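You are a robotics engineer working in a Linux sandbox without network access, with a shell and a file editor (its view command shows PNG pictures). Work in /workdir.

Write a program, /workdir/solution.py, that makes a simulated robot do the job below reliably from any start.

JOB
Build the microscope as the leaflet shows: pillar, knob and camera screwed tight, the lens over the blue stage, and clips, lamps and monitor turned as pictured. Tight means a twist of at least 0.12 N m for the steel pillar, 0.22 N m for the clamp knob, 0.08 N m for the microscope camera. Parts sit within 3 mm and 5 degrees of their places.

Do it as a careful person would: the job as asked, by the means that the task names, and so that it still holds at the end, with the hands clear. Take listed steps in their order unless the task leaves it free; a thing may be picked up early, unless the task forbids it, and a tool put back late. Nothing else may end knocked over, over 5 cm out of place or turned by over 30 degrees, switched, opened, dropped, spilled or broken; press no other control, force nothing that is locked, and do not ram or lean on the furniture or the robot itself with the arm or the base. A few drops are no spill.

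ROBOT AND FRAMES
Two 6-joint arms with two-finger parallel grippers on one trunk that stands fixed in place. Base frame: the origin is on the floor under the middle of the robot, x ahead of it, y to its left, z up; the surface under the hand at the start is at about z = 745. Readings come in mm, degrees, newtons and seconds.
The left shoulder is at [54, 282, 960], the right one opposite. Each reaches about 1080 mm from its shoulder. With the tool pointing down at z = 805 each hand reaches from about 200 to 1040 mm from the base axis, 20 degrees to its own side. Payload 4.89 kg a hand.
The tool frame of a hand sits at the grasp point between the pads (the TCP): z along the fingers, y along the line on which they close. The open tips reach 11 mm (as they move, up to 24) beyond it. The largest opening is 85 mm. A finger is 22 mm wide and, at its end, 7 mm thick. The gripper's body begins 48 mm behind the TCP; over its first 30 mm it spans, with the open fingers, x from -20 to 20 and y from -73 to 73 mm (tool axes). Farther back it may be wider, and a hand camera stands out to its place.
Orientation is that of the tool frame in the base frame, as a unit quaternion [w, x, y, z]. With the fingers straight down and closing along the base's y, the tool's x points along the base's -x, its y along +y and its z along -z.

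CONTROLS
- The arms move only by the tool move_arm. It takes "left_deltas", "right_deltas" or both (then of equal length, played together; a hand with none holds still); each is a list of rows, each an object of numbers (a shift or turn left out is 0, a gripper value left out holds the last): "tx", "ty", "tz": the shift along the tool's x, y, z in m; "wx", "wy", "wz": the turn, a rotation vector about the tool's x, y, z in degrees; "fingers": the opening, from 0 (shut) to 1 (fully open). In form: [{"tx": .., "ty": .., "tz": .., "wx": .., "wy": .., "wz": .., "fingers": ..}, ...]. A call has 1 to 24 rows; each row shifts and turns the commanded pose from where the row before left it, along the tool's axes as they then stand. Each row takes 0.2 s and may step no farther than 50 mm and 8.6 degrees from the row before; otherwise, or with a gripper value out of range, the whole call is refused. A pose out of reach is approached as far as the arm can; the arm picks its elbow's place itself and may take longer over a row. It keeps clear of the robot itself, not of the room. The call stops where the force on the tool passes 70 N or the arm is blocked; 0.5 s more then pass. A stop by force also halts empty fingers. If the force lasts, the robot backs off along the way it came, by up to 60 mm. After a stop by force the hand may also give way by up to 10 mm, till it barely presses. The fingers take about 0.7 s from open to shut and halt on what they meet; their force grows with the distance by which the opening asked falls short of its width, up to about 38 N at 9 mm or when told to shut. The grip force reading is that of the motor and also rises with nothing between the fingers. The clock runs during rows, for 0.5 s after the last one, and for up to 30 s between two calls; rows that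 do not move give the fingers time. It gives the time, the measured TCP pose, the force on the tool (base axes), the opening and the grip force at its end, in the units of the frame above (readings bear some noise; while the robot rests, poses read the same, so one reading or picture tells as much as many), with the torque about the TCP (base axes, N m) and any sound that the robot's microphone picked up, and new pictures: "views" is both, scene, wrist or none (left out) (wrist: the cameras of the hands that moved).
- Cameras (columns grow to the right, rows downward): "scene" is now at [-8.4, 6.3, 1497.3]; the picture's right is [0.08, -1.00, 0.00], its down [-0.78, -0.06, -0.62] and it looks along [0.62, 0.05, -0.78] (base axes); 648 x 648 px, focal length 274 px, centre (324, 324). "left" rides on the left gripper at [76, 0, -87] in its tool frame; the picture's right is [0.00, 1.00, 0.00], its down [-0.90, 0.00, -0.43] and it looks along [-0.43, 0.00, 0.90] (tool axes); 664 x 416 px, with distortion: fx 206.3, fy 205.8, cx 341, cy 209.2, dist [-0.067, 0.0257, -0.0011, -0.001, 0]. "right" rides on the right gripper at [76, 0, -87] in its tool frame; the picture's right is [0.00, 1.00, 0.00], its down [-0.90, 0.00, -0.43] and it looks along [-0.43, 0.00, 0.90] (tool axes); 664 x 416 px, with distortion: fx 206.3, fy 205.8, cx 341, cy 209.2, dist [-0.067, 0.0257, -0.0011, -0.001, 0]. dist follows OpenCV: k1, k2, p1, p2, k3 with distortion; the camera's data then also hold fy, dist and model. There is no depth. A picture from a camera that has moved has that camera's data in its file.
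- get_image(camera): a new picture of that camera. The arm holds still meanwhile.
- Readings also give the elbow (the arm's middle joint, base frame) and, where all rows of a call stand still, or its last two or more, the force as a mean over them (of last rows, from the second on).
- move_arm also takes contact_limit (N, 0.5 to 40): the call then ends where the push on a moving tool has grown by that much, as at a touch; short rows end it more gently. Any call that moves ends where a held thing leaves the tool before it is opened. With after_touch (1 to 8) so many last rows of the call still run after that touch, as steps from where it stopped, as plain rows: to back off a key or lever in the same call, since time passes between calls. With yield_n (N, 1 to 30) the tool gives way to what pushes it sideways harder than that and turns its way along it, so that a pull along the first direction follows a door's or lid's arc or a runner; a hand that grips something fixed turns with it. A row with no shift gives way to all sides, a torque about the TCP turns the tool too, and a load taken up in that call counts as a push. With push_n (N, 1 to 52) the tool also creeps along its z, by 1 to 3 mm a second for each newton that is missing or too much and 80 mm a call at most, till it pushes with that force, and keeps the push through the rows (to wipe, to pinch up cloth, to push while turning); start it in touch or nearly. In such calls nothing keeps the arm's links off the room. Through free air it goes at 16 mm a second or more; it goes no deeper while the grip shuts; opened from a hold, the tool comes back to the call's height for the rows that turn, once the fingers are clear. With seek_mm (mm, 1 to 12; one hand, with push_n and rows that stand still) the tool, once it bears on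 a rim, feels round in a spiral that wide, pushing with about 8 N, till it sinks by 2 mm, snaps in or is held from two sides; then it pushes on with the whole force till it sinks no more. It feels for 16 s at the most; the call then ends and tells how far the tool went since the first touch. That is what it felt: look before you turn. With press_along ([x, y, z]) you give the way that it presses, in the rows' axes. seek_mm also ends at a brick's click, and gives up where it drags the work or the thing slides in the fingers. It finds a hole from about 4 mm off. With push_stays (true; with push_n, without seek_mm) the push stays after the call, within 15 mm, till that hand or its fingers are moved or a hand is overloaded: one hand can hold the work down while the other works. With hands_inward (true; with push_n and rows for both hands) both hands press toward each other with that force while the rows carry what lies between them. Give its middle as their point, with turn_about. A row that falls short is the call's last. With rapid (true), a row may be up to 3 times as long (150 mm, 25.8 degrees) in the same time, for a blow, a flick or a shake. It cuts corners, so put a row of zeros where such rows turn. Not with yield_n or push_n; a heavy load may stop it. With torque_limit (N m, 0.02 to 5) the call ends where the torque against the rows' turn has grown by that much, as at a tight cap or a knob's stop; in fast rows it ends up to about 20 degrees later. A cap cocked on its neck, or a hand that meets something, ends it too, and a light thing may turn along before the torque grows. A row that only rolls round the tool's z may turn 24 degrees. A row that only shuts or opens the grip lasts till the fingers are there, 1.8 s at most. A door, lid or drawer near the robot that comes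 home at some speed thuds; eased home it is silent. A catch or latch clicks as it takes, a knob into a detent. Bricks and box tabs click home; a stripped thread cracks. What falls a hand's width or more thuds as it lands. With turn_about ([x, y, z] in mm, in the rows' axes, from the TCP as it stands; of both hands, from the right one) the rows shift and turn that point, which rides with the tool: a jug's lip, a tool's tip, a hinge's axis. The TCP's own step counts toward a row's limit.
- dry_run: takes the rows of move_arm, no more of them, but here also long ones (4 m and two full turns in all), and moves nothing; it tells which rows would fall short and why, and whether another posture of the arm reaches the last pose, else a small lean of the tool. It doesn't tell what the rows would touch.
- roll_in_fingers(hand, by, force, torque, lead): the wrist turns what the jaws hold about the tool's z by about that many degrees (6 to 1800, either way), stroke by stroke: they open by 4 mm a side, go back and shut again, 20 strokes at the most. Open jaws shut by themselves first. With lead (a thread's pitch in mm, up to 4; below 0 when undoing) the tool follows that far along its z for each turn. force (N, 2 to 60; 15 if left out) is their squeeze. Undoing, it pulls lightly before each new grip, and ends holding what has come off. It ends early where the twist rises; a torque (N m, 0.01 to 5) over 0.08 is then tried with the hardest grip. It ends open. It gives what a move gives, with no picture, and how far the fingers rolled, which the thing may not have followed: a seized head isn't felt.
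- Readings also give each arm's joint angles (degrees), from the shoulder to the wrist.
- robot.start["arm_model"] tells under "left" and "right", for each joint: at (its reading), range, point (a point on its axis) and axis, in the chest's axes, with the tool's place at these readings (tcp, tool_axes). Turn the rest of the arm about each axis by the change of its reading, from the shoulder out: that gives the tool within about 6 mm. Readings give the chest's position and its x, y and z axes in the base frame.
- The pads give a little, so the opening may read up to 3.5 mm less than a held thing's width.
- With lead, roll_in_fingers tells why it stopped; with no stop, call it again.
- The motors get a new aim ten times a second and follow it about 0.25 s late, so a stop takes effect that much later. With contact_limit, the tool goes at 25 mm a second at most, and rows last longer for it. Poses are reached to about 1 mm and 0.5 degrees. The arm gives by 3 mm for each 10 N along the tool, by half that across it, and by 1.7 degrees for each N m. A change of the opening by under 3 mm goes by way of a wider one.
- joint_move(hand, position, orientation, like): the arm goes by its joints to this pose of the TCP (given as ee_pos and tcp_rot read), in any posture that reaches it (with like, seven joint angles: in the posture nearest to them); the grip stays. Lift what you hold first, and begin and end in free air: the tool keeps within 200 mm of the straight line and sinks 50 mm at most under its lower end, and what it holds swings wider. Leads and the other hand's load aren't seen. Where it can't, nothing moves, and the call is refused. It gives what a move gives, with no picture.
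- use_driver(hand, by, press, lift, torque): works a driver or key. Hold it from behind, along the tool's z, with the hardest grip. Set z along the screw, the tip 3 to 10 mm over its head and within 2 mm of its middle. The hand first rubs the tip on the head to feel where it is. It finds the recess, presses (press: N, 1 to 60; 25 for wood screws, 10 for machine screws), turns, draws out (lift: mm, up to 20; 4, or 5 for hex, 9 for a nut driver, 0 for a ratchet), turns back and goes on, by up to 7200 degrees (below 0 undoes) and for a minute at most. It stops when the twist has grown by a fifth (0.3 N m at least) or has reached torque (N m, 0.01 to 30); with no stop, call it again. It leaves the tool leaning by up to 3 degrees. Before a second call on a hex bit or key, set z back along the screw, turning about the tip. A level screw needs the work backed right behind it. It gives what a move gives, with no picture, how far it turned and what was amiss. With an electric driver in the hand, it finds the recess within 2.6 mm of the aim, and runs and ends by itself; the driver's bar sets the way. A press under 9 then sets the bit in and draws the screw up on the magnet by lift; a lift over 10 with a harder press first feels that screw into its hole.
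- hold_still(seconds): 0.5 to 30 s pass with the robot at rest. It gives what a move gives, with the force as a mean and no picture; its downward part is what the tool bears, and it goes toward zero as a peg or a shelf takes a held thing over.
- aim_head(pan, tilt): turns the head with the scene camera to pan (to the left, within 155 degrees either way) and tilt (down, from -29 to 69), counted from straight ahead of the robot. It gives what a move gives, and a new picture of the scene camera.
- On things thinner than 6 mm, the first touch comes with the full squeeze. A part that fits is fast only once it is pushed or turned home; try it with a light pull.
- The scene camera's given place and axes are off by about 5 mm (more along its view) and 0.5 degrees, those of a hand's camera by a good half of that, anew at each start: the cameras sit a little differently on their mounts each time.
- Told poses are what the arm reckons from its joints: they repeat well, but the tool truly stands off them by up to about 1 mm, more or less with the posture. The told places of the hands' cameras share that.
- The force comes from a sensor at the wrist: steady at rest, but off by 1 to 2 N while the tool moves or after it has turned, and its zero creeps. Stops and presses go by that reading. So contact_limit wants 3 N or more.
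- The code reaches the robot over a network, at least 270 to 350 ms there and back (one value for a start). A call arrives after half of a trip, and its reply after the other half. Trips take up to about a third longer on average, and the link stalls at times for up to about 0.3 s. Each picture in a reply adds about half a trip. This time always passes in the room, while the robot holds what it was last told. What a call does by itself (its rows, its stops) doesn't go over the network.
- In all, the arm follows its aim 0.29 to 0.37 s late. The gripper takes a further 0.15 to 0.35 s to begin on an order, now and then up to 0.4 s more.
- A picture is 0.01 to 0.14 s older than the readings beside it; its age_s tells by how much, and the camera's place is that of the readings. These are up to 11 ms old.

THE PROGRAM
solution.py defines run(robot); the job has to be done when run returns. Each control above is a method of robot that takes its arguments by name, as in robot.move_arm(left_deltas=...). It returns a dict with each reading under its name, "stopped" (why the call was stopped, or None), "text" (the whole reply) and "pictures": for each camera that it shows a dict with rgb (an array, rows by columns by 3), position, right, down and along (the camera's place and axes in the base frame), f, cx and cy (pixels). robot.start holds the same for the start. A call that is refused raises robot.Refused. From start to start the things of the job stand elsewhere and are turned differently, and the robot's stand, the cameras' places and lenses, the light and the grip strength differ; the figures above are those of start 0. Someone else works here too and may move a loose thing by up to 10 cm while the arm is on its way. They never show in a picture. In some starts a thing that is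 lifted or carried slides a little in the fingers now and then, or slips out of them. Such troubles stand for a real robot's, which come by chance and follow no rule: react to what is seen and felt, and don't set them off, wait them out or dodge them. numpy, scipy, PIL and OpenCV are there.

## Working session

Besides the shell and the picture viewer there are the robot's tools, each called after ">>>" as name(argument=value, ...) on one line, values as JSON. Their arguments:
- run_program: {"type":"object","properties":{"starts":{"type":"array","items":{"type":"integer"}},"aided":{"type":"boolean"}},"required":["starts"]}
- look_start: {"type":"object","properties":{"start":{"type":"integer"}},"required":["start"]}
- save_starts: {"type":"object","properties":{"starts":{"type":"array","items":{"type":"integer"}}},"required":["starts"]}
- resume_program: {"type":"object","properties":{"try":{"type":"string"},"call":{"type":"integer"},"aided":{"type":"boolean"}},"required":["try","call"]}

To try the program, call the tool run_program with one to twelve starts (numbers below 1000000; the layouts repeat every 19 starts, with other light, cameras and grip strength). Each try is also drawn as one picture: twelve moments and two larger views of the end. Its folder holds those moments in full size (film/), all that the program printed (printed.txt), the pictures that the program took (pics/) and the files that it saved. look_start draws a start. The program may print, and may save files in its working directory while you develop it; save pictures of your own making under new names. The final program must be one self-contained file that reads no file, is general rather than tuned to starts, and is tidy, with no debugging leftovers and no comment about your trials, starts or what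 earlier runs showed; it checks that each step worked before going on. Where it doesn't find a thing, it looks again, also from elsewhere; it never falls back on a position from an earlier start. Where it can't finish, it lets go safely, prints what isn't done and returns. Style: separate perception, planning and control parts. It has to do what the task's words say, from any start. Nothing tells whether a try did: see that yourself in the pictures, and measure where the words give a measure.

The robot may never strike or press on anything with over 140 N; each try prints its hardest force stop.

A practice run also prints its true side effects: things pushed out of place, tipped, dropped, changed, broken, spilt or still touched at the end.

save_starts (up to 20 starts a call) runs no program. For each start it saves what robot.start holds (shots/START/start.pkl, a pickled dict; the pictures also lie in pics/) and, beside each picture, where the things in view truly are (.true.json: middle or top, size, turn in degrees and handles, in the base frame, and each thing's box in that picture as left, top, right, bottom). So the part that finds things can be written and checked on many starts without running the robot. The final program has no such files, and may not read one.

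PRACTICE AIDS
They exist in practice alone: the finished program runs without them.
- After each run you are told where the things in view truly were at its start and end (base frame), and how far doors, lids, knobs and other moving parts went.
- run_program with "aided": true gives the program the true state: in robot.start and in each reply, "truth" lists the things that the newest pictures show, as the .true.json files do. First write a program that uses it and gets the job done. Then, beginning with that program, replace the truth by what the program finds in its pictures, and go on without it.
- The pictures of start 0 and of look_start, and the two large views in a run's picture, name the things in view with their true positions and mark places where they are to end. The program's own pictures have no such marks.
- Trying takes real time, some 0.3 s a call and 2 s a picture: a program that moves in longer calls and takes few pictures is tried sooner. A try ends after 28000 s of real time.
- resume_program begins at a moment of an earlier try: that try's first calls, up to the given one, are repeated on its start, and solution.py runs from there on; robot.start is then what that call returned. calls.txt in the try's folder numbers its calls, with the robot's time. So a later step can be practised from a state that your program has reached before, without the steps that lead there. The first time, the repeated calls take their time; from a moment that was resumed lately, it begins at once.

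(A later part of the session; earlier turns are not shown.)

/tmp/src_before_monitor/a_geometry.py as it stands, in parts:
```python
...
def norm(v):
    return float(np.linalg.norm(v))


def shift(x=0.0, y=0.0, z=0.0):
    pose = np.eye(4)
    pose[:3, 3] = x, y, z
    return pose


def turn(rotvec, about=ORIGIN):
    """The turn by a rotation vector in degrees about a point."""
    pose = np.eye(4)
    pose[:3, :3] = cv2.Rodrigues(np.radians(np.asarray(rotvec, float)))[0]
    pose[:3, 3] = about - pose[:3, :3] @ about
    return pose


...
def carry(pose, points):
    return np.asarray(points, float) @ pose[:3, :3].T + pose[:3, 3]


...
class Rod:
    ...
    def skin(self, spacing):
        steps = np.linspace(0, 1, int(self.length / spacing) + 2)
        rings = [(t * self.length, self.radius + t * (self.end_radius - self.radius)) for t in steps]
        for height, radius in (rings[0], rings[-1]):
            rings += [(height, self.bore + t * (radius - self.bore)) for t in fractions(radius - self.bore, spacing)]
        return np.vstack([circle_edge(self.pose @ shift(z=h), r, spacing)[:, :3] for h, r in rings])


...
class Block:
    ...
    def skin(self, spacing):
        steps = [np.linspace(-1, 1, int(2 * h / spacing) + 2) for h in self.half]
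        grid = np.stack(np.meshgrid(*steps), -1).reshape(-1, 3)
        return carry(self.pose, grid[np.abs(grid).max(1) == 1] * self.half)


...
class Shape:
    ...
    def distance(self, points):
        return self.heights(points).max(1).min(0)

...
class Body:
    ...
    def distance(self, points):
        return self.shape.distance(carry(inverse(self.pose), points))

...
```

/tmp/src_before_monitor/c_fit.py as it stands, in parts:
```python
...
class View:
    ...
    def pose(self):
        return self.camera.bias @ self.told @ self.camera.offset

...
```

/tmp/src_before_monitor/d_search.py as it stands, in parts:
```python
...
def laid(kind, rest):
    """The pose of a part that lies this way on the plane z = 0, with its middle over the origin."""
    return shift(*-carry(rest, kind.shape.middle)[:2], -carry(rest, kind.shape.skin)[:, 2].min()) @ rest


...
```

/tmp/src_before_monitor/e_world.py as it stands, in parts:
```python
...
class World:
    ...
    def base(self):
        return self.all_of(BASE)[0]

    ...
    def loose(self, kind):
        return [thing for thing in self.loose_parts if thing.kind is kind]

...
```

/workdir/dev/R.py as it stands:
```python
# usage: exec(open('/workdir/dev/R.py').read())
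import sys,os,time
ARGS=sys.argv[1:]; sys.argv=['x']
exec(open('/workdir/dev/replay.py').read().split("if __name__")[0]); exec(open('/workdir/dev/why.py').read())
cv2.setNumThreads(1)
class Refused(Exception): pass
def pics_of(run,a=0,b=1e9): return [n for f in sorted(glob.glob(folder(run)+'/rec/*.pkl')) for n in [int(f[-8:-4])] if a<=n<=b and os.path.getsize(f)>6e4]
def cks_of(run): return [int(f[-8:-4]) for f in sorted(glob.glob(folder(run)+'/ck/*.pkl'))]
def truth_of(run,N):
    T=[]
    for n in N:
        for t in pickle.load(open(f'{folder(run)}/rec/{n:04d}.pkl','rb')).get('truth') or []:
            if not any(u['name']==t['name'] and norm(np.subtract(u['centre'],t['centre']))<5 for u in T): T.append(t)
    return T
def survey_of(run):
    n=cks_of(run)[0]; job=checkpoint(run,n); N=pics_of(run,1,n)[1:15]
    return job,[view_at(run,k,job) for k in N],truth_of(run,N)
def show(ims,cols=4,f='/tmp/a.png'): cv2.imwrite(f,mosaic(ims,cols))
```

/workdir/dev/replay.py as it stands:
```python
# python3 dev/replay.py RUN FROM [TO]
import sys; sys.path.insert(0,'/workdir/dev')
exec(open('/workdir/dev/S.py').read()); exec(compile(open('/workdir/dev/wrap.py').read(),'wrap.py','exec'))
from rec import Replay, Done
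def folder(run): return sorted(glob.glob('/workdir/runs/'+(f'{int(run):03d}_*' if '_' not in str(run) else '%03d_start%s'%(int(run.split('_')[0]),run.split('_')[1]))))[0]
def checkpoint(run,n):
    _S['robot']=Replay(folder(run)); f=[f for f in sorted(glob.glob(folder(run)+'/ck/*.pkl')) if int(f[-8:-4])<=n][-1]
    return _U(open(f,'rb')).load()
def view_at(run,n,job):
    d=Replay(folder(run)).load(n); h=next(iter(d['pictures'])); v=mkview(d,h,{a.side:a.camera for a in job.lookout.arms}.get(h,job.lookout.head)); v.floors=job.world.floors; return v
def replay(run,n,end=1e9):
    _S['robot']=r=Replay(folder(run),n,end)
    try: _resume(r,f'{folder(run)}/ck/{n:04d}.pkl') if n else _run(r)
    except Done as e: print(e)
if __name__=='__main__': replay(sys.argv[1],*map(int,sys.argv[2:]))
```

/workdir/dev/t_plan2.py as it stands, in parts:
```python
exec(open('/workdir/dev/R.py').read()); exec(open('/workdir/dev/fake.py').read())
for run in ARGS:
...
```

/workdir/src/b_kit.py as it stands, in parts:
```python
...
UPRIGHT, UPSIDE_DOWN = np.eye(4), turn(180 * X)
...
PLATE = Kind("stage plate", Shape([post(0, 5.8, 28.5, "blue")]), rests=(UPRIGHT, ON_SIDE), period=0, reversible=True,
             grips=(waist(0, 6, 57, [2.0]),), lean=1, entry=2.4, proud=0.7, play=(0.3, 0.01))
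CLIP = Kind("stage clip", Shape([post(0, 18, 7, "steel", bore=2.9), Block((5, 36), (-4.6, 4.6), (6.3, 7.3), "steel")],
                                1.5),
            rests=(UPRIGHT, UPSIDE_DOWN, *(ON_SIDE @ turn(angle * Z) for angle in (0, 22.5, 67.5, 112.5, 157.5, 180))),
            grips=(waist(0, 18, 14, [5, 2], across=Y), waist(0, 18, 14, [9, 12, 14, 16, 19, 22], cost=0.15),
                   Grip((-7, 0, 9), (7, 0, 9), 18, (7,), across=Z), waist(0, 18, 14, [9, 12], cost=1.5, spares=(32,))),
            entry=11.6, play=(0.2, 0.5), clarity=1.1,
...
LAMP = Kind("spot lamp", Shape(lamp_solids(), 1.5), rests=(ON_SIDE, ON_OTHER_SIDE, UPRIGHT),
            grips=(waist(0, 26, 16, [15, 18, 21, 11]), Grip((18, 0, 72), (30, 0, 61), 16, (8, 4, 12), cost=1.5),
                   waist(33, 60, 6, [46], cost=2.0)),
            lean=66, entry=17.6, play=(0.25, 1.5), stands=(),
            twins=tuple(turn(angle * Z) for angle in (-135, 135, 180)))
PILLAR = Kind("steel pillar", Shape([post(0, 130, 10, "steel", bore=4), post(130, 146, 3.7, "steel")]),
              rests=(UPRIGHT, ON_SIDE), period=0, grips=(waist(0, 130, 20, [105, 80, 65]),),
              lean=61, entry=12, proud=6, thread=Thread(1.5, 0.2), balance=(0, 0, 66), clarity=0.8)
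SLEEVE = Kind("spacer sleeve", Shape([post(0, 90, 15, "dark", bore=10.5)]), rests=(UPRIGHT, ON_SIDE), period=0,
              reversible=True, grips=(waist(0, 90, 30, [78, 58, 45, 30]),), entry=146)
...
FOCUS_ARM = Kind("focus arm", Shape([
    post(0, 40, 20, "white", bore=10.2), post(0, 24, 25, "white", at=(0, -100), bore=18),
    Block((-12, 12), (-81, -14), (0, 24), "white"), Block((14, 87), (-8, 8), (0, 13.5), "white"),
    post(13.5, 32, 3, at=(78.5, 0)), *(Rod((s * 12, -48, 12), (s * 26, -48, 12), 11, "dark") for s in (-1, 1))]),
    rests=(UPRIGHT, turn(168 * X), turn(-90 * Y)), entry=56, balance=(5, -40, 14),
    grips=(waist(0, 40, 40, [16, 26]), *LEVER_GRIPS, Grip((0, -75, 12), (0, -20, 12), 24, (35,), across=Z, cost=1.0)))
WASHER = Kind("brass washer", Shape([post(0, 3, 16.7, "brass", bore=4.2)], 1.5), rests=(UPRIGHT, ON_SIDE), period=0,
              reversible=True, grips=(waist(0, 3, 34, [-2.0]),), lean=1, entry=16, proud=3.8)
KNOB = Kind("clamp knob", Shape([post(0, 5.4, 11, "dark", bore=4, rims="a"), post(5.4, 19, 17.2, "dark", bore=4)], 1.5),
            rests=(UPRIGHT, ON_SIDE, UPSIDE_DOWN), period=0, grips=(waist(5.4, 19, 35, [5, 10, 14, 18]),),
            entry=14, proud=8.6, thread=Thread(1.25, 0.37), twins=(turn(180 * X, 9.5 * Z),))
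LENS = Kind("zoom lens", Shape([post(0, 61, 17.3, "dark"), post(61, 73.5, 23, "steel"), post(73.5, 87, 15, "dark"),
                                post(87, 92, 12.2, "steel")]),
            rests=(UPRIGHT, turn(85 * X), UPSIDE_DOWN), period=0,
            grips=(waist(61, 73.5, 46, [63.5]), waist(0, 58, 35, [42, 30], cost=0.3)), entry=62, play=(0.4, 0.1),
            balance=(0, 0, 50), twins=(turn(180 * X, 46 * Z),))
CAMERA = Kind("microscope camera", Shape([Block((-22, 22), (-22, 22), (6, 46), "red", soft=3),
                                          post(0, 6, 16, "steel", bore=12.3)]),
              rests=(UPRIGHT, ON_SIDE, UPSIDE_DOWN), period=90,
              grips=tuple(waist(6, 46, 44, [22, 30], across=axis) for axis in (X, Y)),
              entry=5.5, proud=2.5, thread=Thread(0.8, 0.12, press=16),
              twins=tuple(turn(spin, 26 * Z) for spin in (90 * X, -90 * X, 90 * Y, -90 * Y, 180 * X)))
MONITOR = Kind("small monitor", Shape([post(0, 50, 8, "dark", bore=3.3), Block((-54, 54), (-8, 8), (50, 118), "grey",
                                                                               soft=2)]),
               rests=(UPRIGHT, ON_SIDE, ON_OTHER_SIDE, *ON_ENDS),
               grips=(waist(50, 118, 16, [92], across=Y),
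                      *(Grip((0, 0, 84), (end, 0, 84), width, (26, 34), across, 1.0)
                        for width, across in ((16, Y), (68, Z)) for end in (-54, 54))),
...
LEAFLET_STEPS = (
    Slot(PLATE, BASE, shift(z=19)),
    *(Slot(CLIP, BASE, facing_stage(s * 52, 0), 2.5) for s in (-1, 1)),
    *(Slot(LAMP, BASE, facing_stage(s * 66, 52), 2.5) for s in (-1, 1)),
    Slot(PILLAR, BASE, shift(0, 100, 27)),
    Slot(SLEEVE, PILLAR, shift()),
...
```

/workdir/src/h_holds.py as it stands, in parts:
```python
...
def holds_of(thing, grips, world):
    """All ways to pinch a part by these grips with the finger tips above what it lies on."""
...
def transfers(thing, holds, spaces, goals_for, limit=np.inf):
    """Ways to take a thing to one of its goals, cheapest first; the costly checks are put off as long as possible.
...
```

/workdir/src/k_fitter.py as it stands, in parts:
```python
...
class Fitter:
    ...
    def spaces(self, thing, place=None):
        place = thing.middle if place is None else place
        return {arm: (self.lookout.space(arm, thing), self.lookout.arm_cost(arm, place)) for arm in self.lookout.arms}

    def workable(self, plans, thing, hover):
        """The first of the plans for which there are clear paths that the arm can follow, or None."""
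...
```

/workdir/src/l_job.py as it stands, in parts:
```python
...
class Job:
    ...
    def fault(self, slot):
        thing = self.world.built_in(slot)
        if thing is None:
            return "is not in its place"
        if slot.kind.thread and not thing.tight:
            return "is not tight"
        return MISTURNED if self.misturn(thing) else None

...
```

View /tmp/a.png

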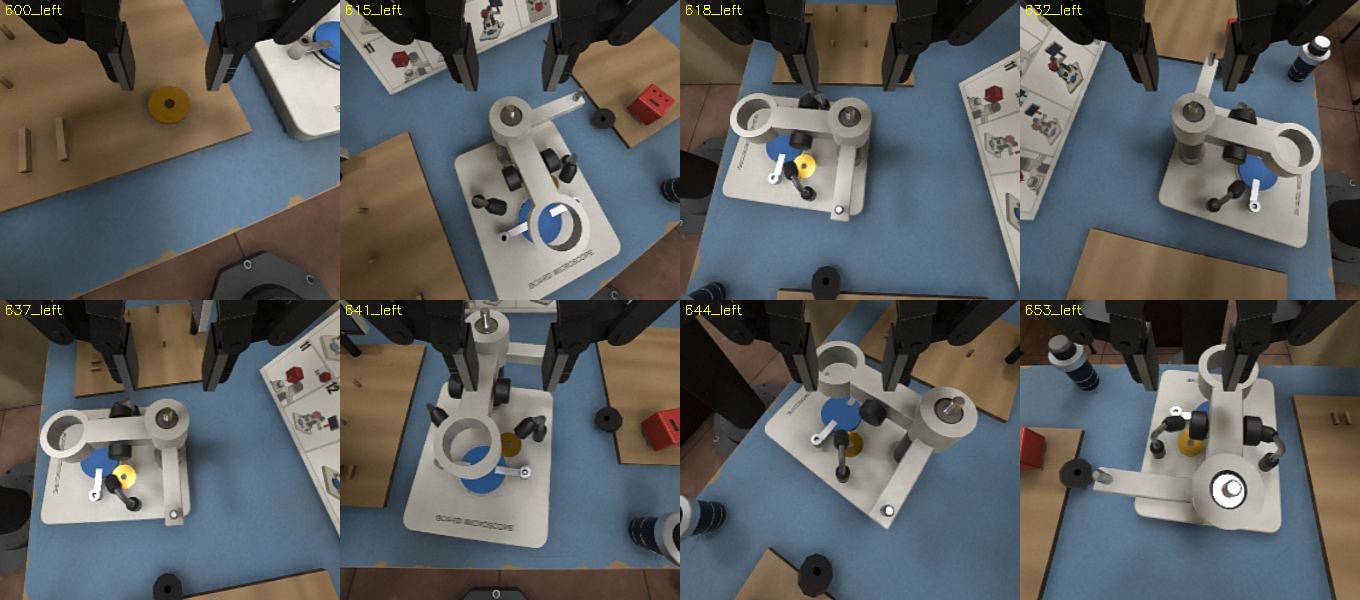

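```bash
cd /workdir; sed -n 7,185p src/h_*.py; sed -n '/^def arc/,$p' src/h_*.py; sed -n '/^class Thing/,/^def canonical/p;/def carried_by/,/def confirm/p' src/e_*.py
```

```text
MOST_TILT = 63      # of the tool from the vertical
SPOT_RADIUS = 35    # of the level patch on which a part is set down
EASY_REACH = 560    # how far ahead of the robot the arms work best
GRAZING = 0.2       # the least clearance of the fingers


@dataclass(eq=False)
class Hold:
    tool: np.ndarray    # the tool's pose in the part's frame
    grip: Grip
    cost: float

    @property
    def width(self):
        return self.grip.width

    @property
    def lean(self):
        return angle_between(self.tool[:3, 2], -Z)


@dataclass(eq=False)
class Station:
    """A pose of the part at which the hand takes or leaves it, and how far the fingers open there."""
    pose: np.ndarray
    opening: int
    cost: float


@dataclass(eq=False)
class Transfer:
    arm: object
    hold: Hold
    take: Station = None
    leave: Station = None


def side_cost(world, arm, place):
    """Rises as a place lies farther on the other arm's side of the table."""
    return 2.5 * ramp((place[1] - world.table.pose[1, 3]) * np.sign(arm.kinematics.foot[1]), 0, -350)


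def tilt_cost(tool):
    tilt = angle_between(tool[:3, 2], -Z)
    return 0.6 * (tilt / 45) ** 2 if tilt <= MOST_TILT else np.inf


def approaches(grip, pose):
    """The closing and pointing directions of the tool that suit a grip of a part at this pose."""
    axis = pose[:3, :3] @ grip.axis
    level = unit(np.cross(axis, Z)) if abs(axis[2]) < 0.995 else pose[:3, 1]
    first, step = (level, 15) if grip.across is None else (pose[:3, :3] @ grip.across, 180)
    for closing in (carry(turn(angle * axis), first) for angle in range(0, 360, step)):
        for pointing in (carry(turn(angle * closing), -axis) for angle in range(0, 360, 15)):
            if abs(closing[2]) < 0.55 and -pointing[2] > np.cos(np.radians(MOST_TILT)):
                yield closing, pointing


def holds_of(thing, grips, world):
    """All ways to pinch a part by these grips with the finger tips above what it lies on."""
    holds, back = [], inverse(thing.pose)
    for grip in grips:
        a, axis, tip = carry(thing.pose, grip.a), thing.pose[:3, :3] @ grip.axis, tip_reach(grip.width)
        line = a + np.outer(fractions(grip.length, 0.5) * grip.length, axis)
        tips = np.array([(x, side * (grip.width / 2 + y), tip) for x in np.linspace(-1, 1, 5) * PAD_HALF_WIDTH
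                         for side in (-1, 1) for y in (0, PAD_THICKNESS + 4)])
        for closing, pointing in approaches(grip, thing.pose):
            sideways = norm(np.cross(pointing, axis))
            first = frame(np.cross(closing, pointing), pointing, a + pointing * (9 * sideways - tip))
            for rank, spot in enumerate(grip.spots):
                ends = carry(first, tips) + spot * axis
                sunk = max(0.0, (world.floor_heights(ends, 0.5) + 1.0 - ends[:, 2]).max())
                rise = unit(Z - axis * axis[2]) if abs(axis[2]) < 0.5 else -pointing
                tool = shift(*(spot * axis + rise * sunk / rise[2])) @ first
                x, _, z = carry(inverse(tool), line).T
                between_pads = (np.abs(x) < PAD_HALF_WIDTH - sideways) & (z < tip - sideways) & (z > tip - PAD_LENGTH)
                contact = grip.length * between_pads.mean()
                if contact > min(0.3 * grip.length, 3.5):
                    cost = (grip.cost + 0.12 * rank + 0.5 * sideways + 2.5 * abs(closing[2]) + tilt_cost(tool)
                            + 2.5 * ramp(contact, min(grip.length, 14), 0))
                    if thing.kind.balance:
                        lever = carry(thing.pose, thing.kind.balance) - line[between_pads].mean(0)
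                        cost += 0.5 * (np.cross(lever, Z) @ closing / 30) ** 2
                    holds.append(Hold(back @ tool, grip, cost))
    return holds


def standoff(hold, shape):
    """How far the tool backs off from a hold to be clear of the part."""
    return float(np.clip(tip_reach(hold.width) - carry(inverse(hold.tool), shape.skin)[:, 2].min() + 14, 40, 110))


def station(space, part, hold, held=False):
    """How the hand can come to, or go from, this hold; None if there is no room. It may brush a part that it held."""
    tool, shut = part.pose @ hold.tool, hand_balls(hold.width)
    if (abs(space.kinematics.roll_of(tool)) > 160 or space.room(tool, shut) < GRAZING
            or not held and part.distance(carry(tool, shut[:, :3])).min() < -1.2):
        return None
    options = []
    for rank, spare in enumerate(hold.grip.spares):
        hand, cost = hand_balls(hold.width + spare), 0.5 * rank
        for back in (0, 5, 12, 25, standoff(hold, part.shape)):
            pose = tool @ shift(z=-back)
            room = space.room(pose, hand)
            if room < GRAZING or part.distance(carry(pose, hand[:, :3])).min() < (-2 if held else 2):
                break
            cost += 0.5 * ramp(room, min(1 + 0.5 * back, 8), 0)
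        else:
            options.append(Station(part.pose, hold.width + spare, cost))
            if cost < 0.5:
                break
    return min(options, key=lambda option: option.cost, default=None)


def transfers(thing, holds, spaces, goals_for, limit=np.inf):
    """Ways to take a thing to one of its goals, cheapest first; the costly checks are put off as long as possible.

    `spaces` gives each arm's free space and cost, `goals_for` the costs and poses of the goals for an arm and a hold.
    """
    order, queue = itertools.count(), []

    def push(cost, plan, goal=None):
        if cost < limit:
            heapq.heappush(queue, (cost, next(order), plan, goal))

    for arm, hold in itertools.product(spaces, holds):
        push(spaces[arm][1] + hold.cost, Transfer(arm, hold))
    while queue:
        cost, _, plan, goal = heapq.heappop(queue)
        space, hold = spaces[plan.arm][0], plan.hold
        if plan.leave:
            yield plan
        elif plan.take:
            leave = station(space, thing.at(goal), hold)
            if leave:
                push(cost + leave.cost, replace(plan, leave=leave))
        elif take := station(space, thing, hold):
            roll = space.kinematics.roll_of(thing.pose @ hold.tool)
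            for extra, goal in goals_for(plan.arm, hold):
                tool = goal @ hold.tool
                rolling = abs(space.kinematics.roll_of(tool) - roll) + abs(roll) / 2
                push(cost + take.cost + extra + tilt_cost(tool) + rolling / 900, replace(plan, take=take), goal)


def alike_for(kind, hold):
    """Of the turns that leave a part looking the same, the one with its held end on top and the hand on its y side."""
    flip = turn(180 * X, kind.shape.middle * Z) if kind.reversible and hold.lean > 90 else UPRIGHT
    return kind.spin_near(-90 - heading((flip @ hold.tool)[:3, 2])) @ flip


def fitting_holds(thing, world):
    """The holds with which a part can go on its seat."""
    kind = thing.kind
    return [hold for hold in holds_of(thing, kind.grips, world)
            if min(hold.lean, 180 - hold.lean if kind.reversible else 180) <= kind.lean]


def seat_goals(world, thing, slot):
    """Poses in which a part may go on its seat. One that has to point a certain way can be turned there afterwards."""
    kind, seat = thing.kind, shift(z=slot.kind.proud) @ world.seat(slot)
    others = [other for other in world.things if other is not thing and other.kind not in (BASE, PILLAR, slot.host)]
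    goals = [(1.2 + abs(yaw) / 120 if yaw and slot.slack else 0.0, seat @ turn(yaw * Z))
             for yaw in range(-180, 180, 15)]
    goals = [(cost, pose) for cost, pose in goals
             if all(other.distance(carry(pose, kind.shape.skin[::3])).min() > -1.5 for other in others) or not cost]
    return lambda arm, hold: [(cost, pose @ alike) for alike in [alike_for(kind, hold)] for cost, pose in goals]


def free_spots(world, thing, count=10):
    """Level, roomy places near a part on which to set it down, with their costs."""
    low, high = world.table_area()
    spots = level_grid(low + (110, 200, 0), high - (130, 200, 0), 20, 0).reshape(-1, 3)
    spots[:, 2] = world.floor_heights(spots, SPOT_RADIUS)
    spots = spots[(spots[:, 2] - world.floor_heights(spots, -SPOT_RADIUS) < 1) & (spots[:, 2] < TABLE_HEIGHT + 14)]
    skins = np.vstack([other.skin()[::5] for other in world.things if other is not thing])
    room = cKDTree(skins[skins[:, 2] > TABLE_HEIGHT + 12, :2]).query(spots[:, :2])[0] - SPOT_RADIUS
    awkward = np.abs(spots[:, 0] - EASY_REACH) / 250
    costs = np.linalg.norm(spots - thing.middle, axis=1) / 500 + 1.5 * ramp(room, 80, 0) + awkward
    chosen = []
def arc(pose, angle, step=3.0):
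    """The poses of a part as it turns about its own axis."""
    return [pose @ turn(part * Z) for part in np.linspace(0, angle, int(abs(angle) / step) + 3)[1:]]


def can_sweep(space, tools, carried):
    rolls = [space.kinematics.roll_of(tool) for tool in tools]
    return np.abs(np.diff(rolls)).max() < 30 and all(space.room(tool, carried) > GRAZING for tool in tools)
class Thing(Body):
    kind: Kind = None
    slot: Slot = None       # where it is built in
    score: float = 0.0      # how well the last views of it agreed with its pose
    proven: bool = False    # whether it has been seen on its seat
    tight: bool = False
    set_downs: int = 0
    swivels: int = 0
    mishaps: int = 0

    def at(self, pose):
        return Body(self.shape, pose)

    def seated_play(self, rise, yaw):
        aside, tilt = self.kind.play
        return np.array([aside, aside, rise, tilt, tilt, yaw * bool(self.kind.period)])


def thing_of(kind, pose):
    return Thing(kind.shape, pose, kind)


def canonical(kind, pose):
    def carried_by(self, host):
        """A part of the assembly with all that is built on it."""
        return [host] + [rider for thing in self.things if thing.slot and thing.slot.host is host.kind
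                         for rider in self.carried_by(thing)]

    def move(self, host, pose):
        motion = pose @ inverse(host.pose)
        for thing in self.carried_by(host):
            thing.pose = motion @ thing.pose

    def confirm(self, thing, views):
```

```bash
cd /workdir; export OMP_NUM_THREADS=1 OPENBLAS_NUM_THREADS=1; cat > dev/trap.py <<'E'
exec(open('/workdir/dev/R.py').read()); exec(open('/workdir/dev/fake.py').read())
def stage(run,kind):
    for n in cks_of(run)[1:]:
        job=checkpoint(run,n); i=[s.kind for s in LEAFLET_STEPS].index(kind)+(kind in (CLIP,LAMP))
        if all(not job.fault(s) for s in LEAFLET_STEPS[:i]) and job.world.loose(kind) and not job.lookout.active.load: return job,LEAFLET_STEPS[i],n
def drop(job,kind,rng):
    W=job.world; th=W.loose(kind)[0]
    while True:
        rest=kind.rests[rng.integers(len(kind.rests))] if kind not in (WASHER,PLATE) else UPRIGHT
        if kind in (LAMP,PILLAR,SLEEVE,LENS,MONITOR) and abs(rest[2,2])>0.5: continue
        p=W.base.pose@shift(rng.uniform(-75,75),rng.uniform(-70,120),40)@turn(rng.uniform(0,360)*Z)@laid(kind,rest)
        th.pose=shift(z=W.base.pose[2,3]+19-carry(p,kind.shape.skin)[:,2].min())@p
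        if norm((th.middle-W.base.pose[:3,3])[:2])<33: th.pose=shift(z=6)@th.pose
        if all(o.distance(th.skin()).min()>-0.3 for o in W.things if o is not th): return th
def can_take(job,th,without):
    W=job.world; F=job.fitter; keep=W.things; W.things=[t for t in keep if not (t.slot and t.kind in without)]
    try: return bool(F.workable(transfers(th,holds_of(th,th.kind.grips,W),F.spaces(th),lambda a,h:[(0,th.pose)]),th,3))
    finally: W.things=keep
E
cat > dev/t_trap.py <<'E'
exec(open('/workdir/dev/trap.py').read())
rng=np.random.default_rng(1)
for run in ARGS:
  for kind in (CLIP,LAMP,PILLAR,SLEEVE,WASHER,KNOB,LENS,CAMERA):
    job,slot,n=stage(run,kind); res=''; t0=time.time()
    for i in range(14):
        th=drop(job,kind,rng)
        for k,w in zip('.LAC',((),(LAMP,),(LAMP,FOCUS_ARM,LENS),(LAMP,FOCUS_ARM,LENS,CLIP))):
            if can_take(job,th,w): res+=k; break
        else: res+='X'
        if time.time()-t0>60: break
    _print(run,kind.name,res,'%.0fs'%(time.time()-t0),flush=True)
E
grep -n "^def laid" -A5 src/d_*.py; (timeout 570 python3 dev/t_trap.py 25_122 > /tmp/o1 2>&1 & timeout 570 python3 dev/t_trap.py 26_127 > /tmp/o2 2>&1; wait); cat /tmp/o1 /tmp/o2 | cut -c1-200
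```

```text
118:def laid(kind, rest):
119-    """The pose of a part that lies this way on the plane z = 0, with its middle over the origin."""
120-    return shift(*-carry(rest, kind.shape.middle)[:2], -carry(rest, kind.shape.skin)[:, 2].min()) @ rest
121-
122-
123-def thinned(rows, count):
25_122 stage clip ...X.......... 16s
25_122 spot lamp .............. 8s
25_122 steel pillar ..L..........C 8s
25_122 spacer sleeve L............L 17s
25_122 brass washer ..AXX.AXACXAX. 9s
25_122 clamp knob .....A.L...L.. 12s
25_122 zoom lens ......A......L 15s
25_122 microscope camera .AAL.LCAC..L.. 55s
26_127 stage clip .C.X.......... 17s
26_127 spot lamp .............. 9s
26_127 steel pillar ..L..........C 8s
26_127 spacer sleeve L............. 4s
26_127 brass washer .XXC..AXX.AXAC 8s
26_127 clamp knob L..L.A...LL... 38s
26_127 zoom lens .............. 6s
26_127 microscope camera ...A.A.A....A. 28s
```

```bash
cd /workdir; sed -n '/    def laid_flat/,/    def turn_board_to/p' src/e_*.py; sed -n '/^def unexplained/,/^class Evidence/p' src/d_*.py; sed -n '/^def useful_rests/,/^def goals_as_held/p' src/h_*.py; cat dev/e5.py
```

```text
    def laid_flat(self, kind, pose):
        """The nearest pose in which the part lies flat on what is under it."""
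        pose = canonical(kind, pose)
        rest = max(kind.rests, key=lambda r: r[2, :3] @ pose[2, :3])
        pose = swing(pose[:3, :3] @ rest[2, :3], Z, carry(pose, kind.shape.middle)) @ pose
        skin = carry(pose, kind.shape.skin)
        return shift(z=-(skin[:, 2] - self.floor_heights(skin, -1.5)).min()) @ pose

    def likeness(self, thing, pose, views, others):
        """How much the views look like this part at this pose; nothing if another thing is already there."""
        body, core = thing.at(pose), carry(pose, thing.shape.core)
        if any(np.mean(other.distance(core) < 0) > 0.25 for other in self.around(thing)):
            return 0.0
        shown = min(1, sum(visible_share(body, view, others) for view in views) / min(len(views) * 0.6, 1.5))
        return np.sqrt(shown) * resemblance(thing.kind, body, views, others)

    def may_lean(self, thing, others):
        skin = thing.skin()
        return np.ptp(self.floor_heights(skin, 4)) > 2 or any(other.distance(skin).min() < 3 for other in others)

    def recognise(self, thing, views):
        """Fits a loose part where it is thought to be, and scores it. It lies flat unless the views show it to lean."""
        kind, others = thing.kind, self.screens(thing)
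        views = best_views(thing, views, others)

        def fits_from(pose):
            level = fit(thing.at(pose), views, LEVEL_PLAY, others, searches=WIDE_SEARCH[:2])
            free = fit(level, views, FREE_PLAY, others, searches=WIDE_SEARCH[1:])
            flat = fit(thing.at(self.laid_flat(kind, free.pose)), views, LEVEL_PLAY, others, searches=WIDE_SEARCH[2:])
            leans = np.ptp((free.skin() - flat.skin())[:, 2]) > 7 and self.may_lean(flat, others)
            doubts = (flat, 0), (free, 0.03 if leans else 0.12)
            return [(self.likeness(thing, body.pose, views, others) - doubt + 0.02 * (body.pose[2, 2] > 0.7), body.pose)
                    for body, doubt in doubts]

        def improve(starts):
            before = thing.score
            for score, pose in itertools.chain(*[fits_from(start) for start in starts]):
                if score > thing.score:
                    thing.score, thing.pose = score, canonical(kind, pose)
            return thing.score > before + 0.02

        thing.score = 0.0
        improve([thing.pose])
        for _ in range(3):
            starts = [thing.pose @ twin for twin in kind.twins]
            starts += rocked(thing) if self.may_lean(thing, others) else []
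            if thing.score < 0.6 * POSSIBLE or not improve(starts):
                break
        if kind is MONITOR and screen_faces_backward(thing, views, others):
            thing.pose = thing.pose @ turn(180 * Z)
        return thing

    def guesses(self, kind, evidence):
        """Rough poses for a part: on its peg, on the table or what lies on it, and fallen on the built-in focus arm."""
        for board in self.boards:
            if HOLDERS[board.kind][0] is kind:
                yield from (board.pose @ turn(angle * Z) @ HOLDERS[board.kind][1] for angle in (0, 180))
        ranked = candidates(kind, evidence, (0, 10, 19), 7 + len(kind.rests))
        yield from (pose for rough, pose in ranked if rough > 0.5 * ranked[0][0])
        for perch in (thing for thing in self.all_of(FOCUS_ARM) if thing.slot):
            aloft = Evidence(evidence.views, perch.middle - 110, perch.middle + 110, 2.5, self.carried_by(perch)[1:])
            yield from (pose for _, pose in candidates(kind, aloft, [perch.middle[2] + 4 - TABLE_HEIGHT], 3))

    def find(self, kind, evidence, refuted):
        """The likeliest part of this kind among what the evidence leaves unexplained, or None."""
        tried = []
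        for pose in self.guesses(kind, evidence):
            tried.append(self.recognise(thing_of(kind, pose), evidence.views))
            if any(guess.kind is kind and norm(guess.middle - tried[-1].middle) < 12 for guess in refuted):
                tried[-1].score *= 0.6
            if tried[-1].score > CERTAIN + 0.05:
                break
        return max((thing for thing in tried if thing.score > POSSIBLE), key=lambda thing: thing.score, default=None)

    def take_stock(self, views, refuted=()):
        """Adds those of the missing parts that the views seem to show, and gives them."""
        found, evidence = [], None
        for kind in self.missing():
            if evidence is None or found and kind in (PILLAR, KNOB, CLIP):
                known = [Body(t.shape.fittings, t.pose) if t in self.floors else t for t in self.things]
                evidence = Evidence(views, *self.table_area(), 2.5, known)
            thing = self.find(kind, evidence, refuted)
            if thing:
                self.things.append(thing)
                found.append(thing)
                self.turn_board_to(thing)
        return found

    def turn_board_to(self, thing):
def unexplained(view, known):
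    """A mask of the pixels that should show a bare floor."""
    return cv2.erode(blank_out(np.uint8(255) * (floor_labels(view) > 0), view, known), np.ones((3, 3), np.uint8))


class Evidence:
def useful_rests(thing):
    """Ways to leave a part for a better hold, with their costs: upright if it can be, else on its side, else as it is.

    A flat part may be let go on a slant, from which it settles upright.
    """
    kind, size = thing.kind, thing.shape.high - thing.shape.low
    rests = [(0.0, stand) for stand in kind.stands]
    rests += [(8.5 if kind.stands else 2.5, thing.pose)] * (not thing.set_downs)
    if size[2] < 0.4 * size[0]:
        return rests + [(slant / 20, turn(slant * X) @ turn(yaw * Z))
                        for slant in (30, 62) for yaw in np.arange(0, kind.period or 1, 45)]
    return rests + [(3.5 if kind.stands else 0.0, rest) for rest in kind.rests if abs(rest[2, 2]) < 0.5]


def rest_goals(world, thing, rests=None):
    """Poses in which to set a part down, clear of all else."""
    kind, spots, rests = thing.kind, free_spots(world, thing), rests or useful_rests(thing)
    others = [Body(t.shape.fittings, t.pose) if t in world.boards else t for t in world.things if t is not thing]

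    def is_free(pose):
        skin = carry(pose, thinned(kind.shape.skin, 80))
        return np.ptp(world.floor_heights(skin, 5)) < 1 and all(other.distance(skin).min() > 10 for other in others)

    @lru_cache(maxsize=None)
    def group(index):
        cost, rest = rests[index]
        poses = [turn(yaw * Z) @ laid(kind, rest) for yaw in range(0, 360, 30)]
        return [(cost + extra + (pose[0, 2] + 1) / 2, shift(*spot) @ pose)
                for extra, spot in spots for pose in poses if is_free(shift(*spot) @ pose)]

    def goals_for(arm, hold):
        alike = alike_for(kind, hold)
        return [(cost + side_cost(world, arm, pose[:3, 3]), pose @ alike) for index, (_, rest) in enumerate(rests)
                if np.isfinite(tilt_cost(rest @ alike @ hold.tool)) for cost, pose in group(index)]

    return goals_for


def goals_as_held(world, thing, carried):

# practice only: lets go of chosen parts in mid-carry
_DROPS={85:[PILLAR,KNOB],87:[MONITOR,WASHER],76:[FOCUS_ARM,LENS],88:[WASHER,MONITOR,PLATE],90:[PILLAR,LENS,LAMP],78:[FOCUS_ARM,KNOB,CLIP],79:[SLEEVE,CAMERA,MONITOR],113:[WASHER,PILLAR,CAMERA]}
try: _no=int(_os.getcwd().split('start')[-1])
except ValueError: _no=0
_drops=list(_DROPS.get(_no,[])); _rng=np.random.default_rng(_no); _follow=Arm.follow
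def _xfollow(arm,poses,**k):
    if arm.load and arm.load.kind in _drops and _sys._getframe(2).f_code.co_name=='go':
        _drops.remove(arm.load.kind); n=int(_rng.uniform(0,0.7)*len(poses))
        _follow(arm,poses[:n+1],**k); _say('!! DROP',arm.load.kind.name,arm.load.middle)
        arm.set_fingers(arm.hold.width+6); arm.set_fingers(arm.hold.width-12); arm.send([{}]*2); arm.check_load()
    return _follow(arm,poses,**k)
Arm.follow=_xfollow
```

```bash
cd /workdir && wc -l src/*.py && cat src/l_*.py
```

```text
   296 src/a_geometry.py
   216 src/b_kit.py
   215 src/c_fit.py
   178 src/d_search.py
   394 src/e_world.py
    73 src/f_kinematics.py
   112 src/g_paths.py
   248 src/h_holds.py
   161 src/i_arm.py
   179 src/j_lookout.py
   363 src/k_fitter.py
   170 src/l_job.py
  2605 total


# ======================================================================================
# The job
# ======================================================================================

ATTEMPTS = 16       # actions spent on one step of the leaflet before it is given up
SEAT_SLACK, TILT_SLACK = 2.6, 4.5
MISTURNED = "is not turned as pictured"


def work_order():
    """The leaflet's steps, with a second look at earlier ones wherever the work since may have disturbed them."""
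    for count, slot in enumerate(LEAFLET_STEPS):
        if slot.kind is PILLAR:
            yield from (step for step in LEAFLET_STEPS[:count - 1] if step.slack)
        yield slot
        if slot.kind in (KNOB, CAMERA):
            yield from (step for step in LEAFLET_STEPS if step.kind is FOCUS_ARM)


class Job:
    """Works through the leaflet, and looks at each step's result before it goes on."""

    def __init__(self, robot):
        self.troubles = Mishap, robot.Refused, IndexError, ValueError   # the last two: views with nothing to fit to
        self.lookout = Lookout(robot)
        self.world, self.fitter = self.lookout.world, Fitter(self.lookout)

    def misturn(self, thing):
        """The angle by which a built-in part still has to be turned, if that is more than its slot allows."""
        angle = heading((inverse(thing.pose) @ self.world.seat(thing.slot))[:2, 0])
        return angle if thing.slot.slack and abs(angle) > thing.slot.slack else 0.0

    def sits_well(self, thing, proud=0.0):
        """Whether a part stands upright on its seat, or at most so much above it."""
        off = thing.pose[:3, 3] - self.world.seat(thing.slot)[:3, 3]
        upright = angle_between(thing.pose[:3, 2], Z) < TILT_SLACK + proud
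        return upright and max(norm(off[:2]), off[2] - proud) < SEAT_SLACK

    def fault(self, slot):
        thing = self.world.built_in(slot)
        if thing is None:
            return "is not in its place"
        if slot.kind.thread and not thing.tight:
            return "is not tight"
        return MISTURNED if self.misturn(thing) else None

    def fetch(self, slot):
        """Brings a part for the slot. After repeated mishaps it clears the part's surroundings, or searches anew."""
        for _ in range(2):
            if not self.world.loose(slot.kind):
                self.lookout.survey()
        parts = self.world.loose(slot.kind)
        if not parts:
            raise Impasse(f"no {slot.kind.name} is to be seen")
        thing = max(parts, key=lambda part: (-part.mishaps, part.set_downs, part.score))
        thing.mishaps += 1
        if thing.mishaps % 4:
            self.fitter.bring(thing, slot)
            thing.mishaps = 0
        elif not self.fitter.make_room(thing):
            self.lookout.lose([thing], refuted=[thing])

    def check(self, thing):
        """Looks whether a part sits on its seat; if not, it counts as loose again. Gives the views."""
        kind = thing.kind
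        for count in (2, 3):
            views = self.fitter.inspect(thing, count)
            seen = thing.score > (POSSIBLE / 2 if thing.proven else POSSIBLE)
            if seen and self.sits_well(thing, kind.proud * bool(kind.thread and not thing.tight)):
                thing.proven = True
                return views
        thing.proven = False
        if thing.score > POSSIBLE and thing.tight:
            thing.tight = False
            self.fitter.screw(thing, views, jammed=True)
        elif thing.score > POSSIBLE and len(self.world.carried_by(thing)) == 1:
            thing.slot = None
        else:
            self.lookout.lose(self.world.carried_by(thing), views)
        raise Mishap(f"the {kind.name} was not on its seat")

    def advance(self, slot):
        """Does the next thing that a step of the leaflet needs, and tells whether the step was already done."""
        thing, arm = self.world.built_in(slot), self.lookout.active
        if arm and arm.load:
            arm.load.mishaps += 1
            self.fitter.unload(arm, slot if arm.load.kind is slot.kind and arm.load.mishaps % 5 else None)
        elif thing is None:
            self.fetch(slot)
        else:
            views = self.check(thing)
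            if slot.kind.thread and not thing.tight:
                self.fitter.screw(thing, views)
            elif angle := self.misturn(thing):
                lag = np.copysign(slot.slack, angle) * (0.3 + 0.4 * (thing.mishaps % 3))
                thing.mishaps += 1
                self.fitter.swivel(thing, angle + lag, views)
            else:
                thing.mishaps = 0
                return True
        return False

    def recover(self, mishap, slot):
        """Takes the working hand back into free air, and looks for what it has lost."""
        arm, fallen = self.lookout.active, None
        if isinstance(mishap, Slip):
            fallen, arm.load = arm.load, None
            arm.set_fingers(arm.hold.width + 8)
        if arm:
            arm.travel([shift(z=30) @ arm.aimed if arm.haven is None else arm.haven], 8)
        if fallen:
            seat = self.world.seat(slot)
            if fallen.kind is slot.kind and norm((canonical(fallen.kind, fallen.pose) - seat)[:2, 3]) < 4:
                fallen.slot, fallen.pose = slot, frame(fallen.pose[:3, 0], Z, seat[:3, 3] + fallen.kind.proud * Z)
            else:
                self.lookout.lose([fallen])

    def complete(self, slot, attempts=ATTEMPTS):
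        """Works on a step till it is seen to be done, and tells whether it is."""
        trouble = None
        for _ in range(attempts):
            try:
                if trouble:
                    mishap, trouble = trouble, None
                    self.recover(mishap, slot)
                if self.advance(slot):
                    return True
            except self.troubles as mishap:
                print(f"Mishap: {mishap}.")
                trouble = mishap
            if isinstance(trouble, Impasse):
                break
        return False

    def true_up(self):
        """Goes over the parts that have to point a certain way, till none of them needs another touch."""
        for _ in range(3):
            swivels = [thing.swivels for thing in self.world.assembly]
            for slot in (slot for slot in LEAFLET_STEPS if slot.slack):
                self.complete(slot, ATTEMPTS // 3)
            if swivels == [thing.swivels for thing in self.world.assembly]:
                break

    def withdraw(self):
        """Sets down what is still in a hand, and takes the hand away from the work."""
        arm = self.lookout.active
        for _ in range(3):
            try:
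                if arm and arm.load:
                    self.fitter.unload(arm)
                return self.lookout.use(None)
            except self.troubles as mishap:
                print(f"Mishap: {mishap}.")
                arm.load = None if isinstance(mishap, Slip) else arm.load

    def do(self):
        self.lookout.wake()
        if all(self.complete(slot) or self.fault(slot) == MISTURNED for slot in work_order()):
            self.true_up()
        self.withdraw()
        for slot in LEAFLET_STEPS:
            if self.fault(slot):
                print(f"Not done: the {slot.kind.name} {self.fault(slot)}.")


def run(robot):
    cv2.setNumThreads(1)
    Job(robot).do()
```

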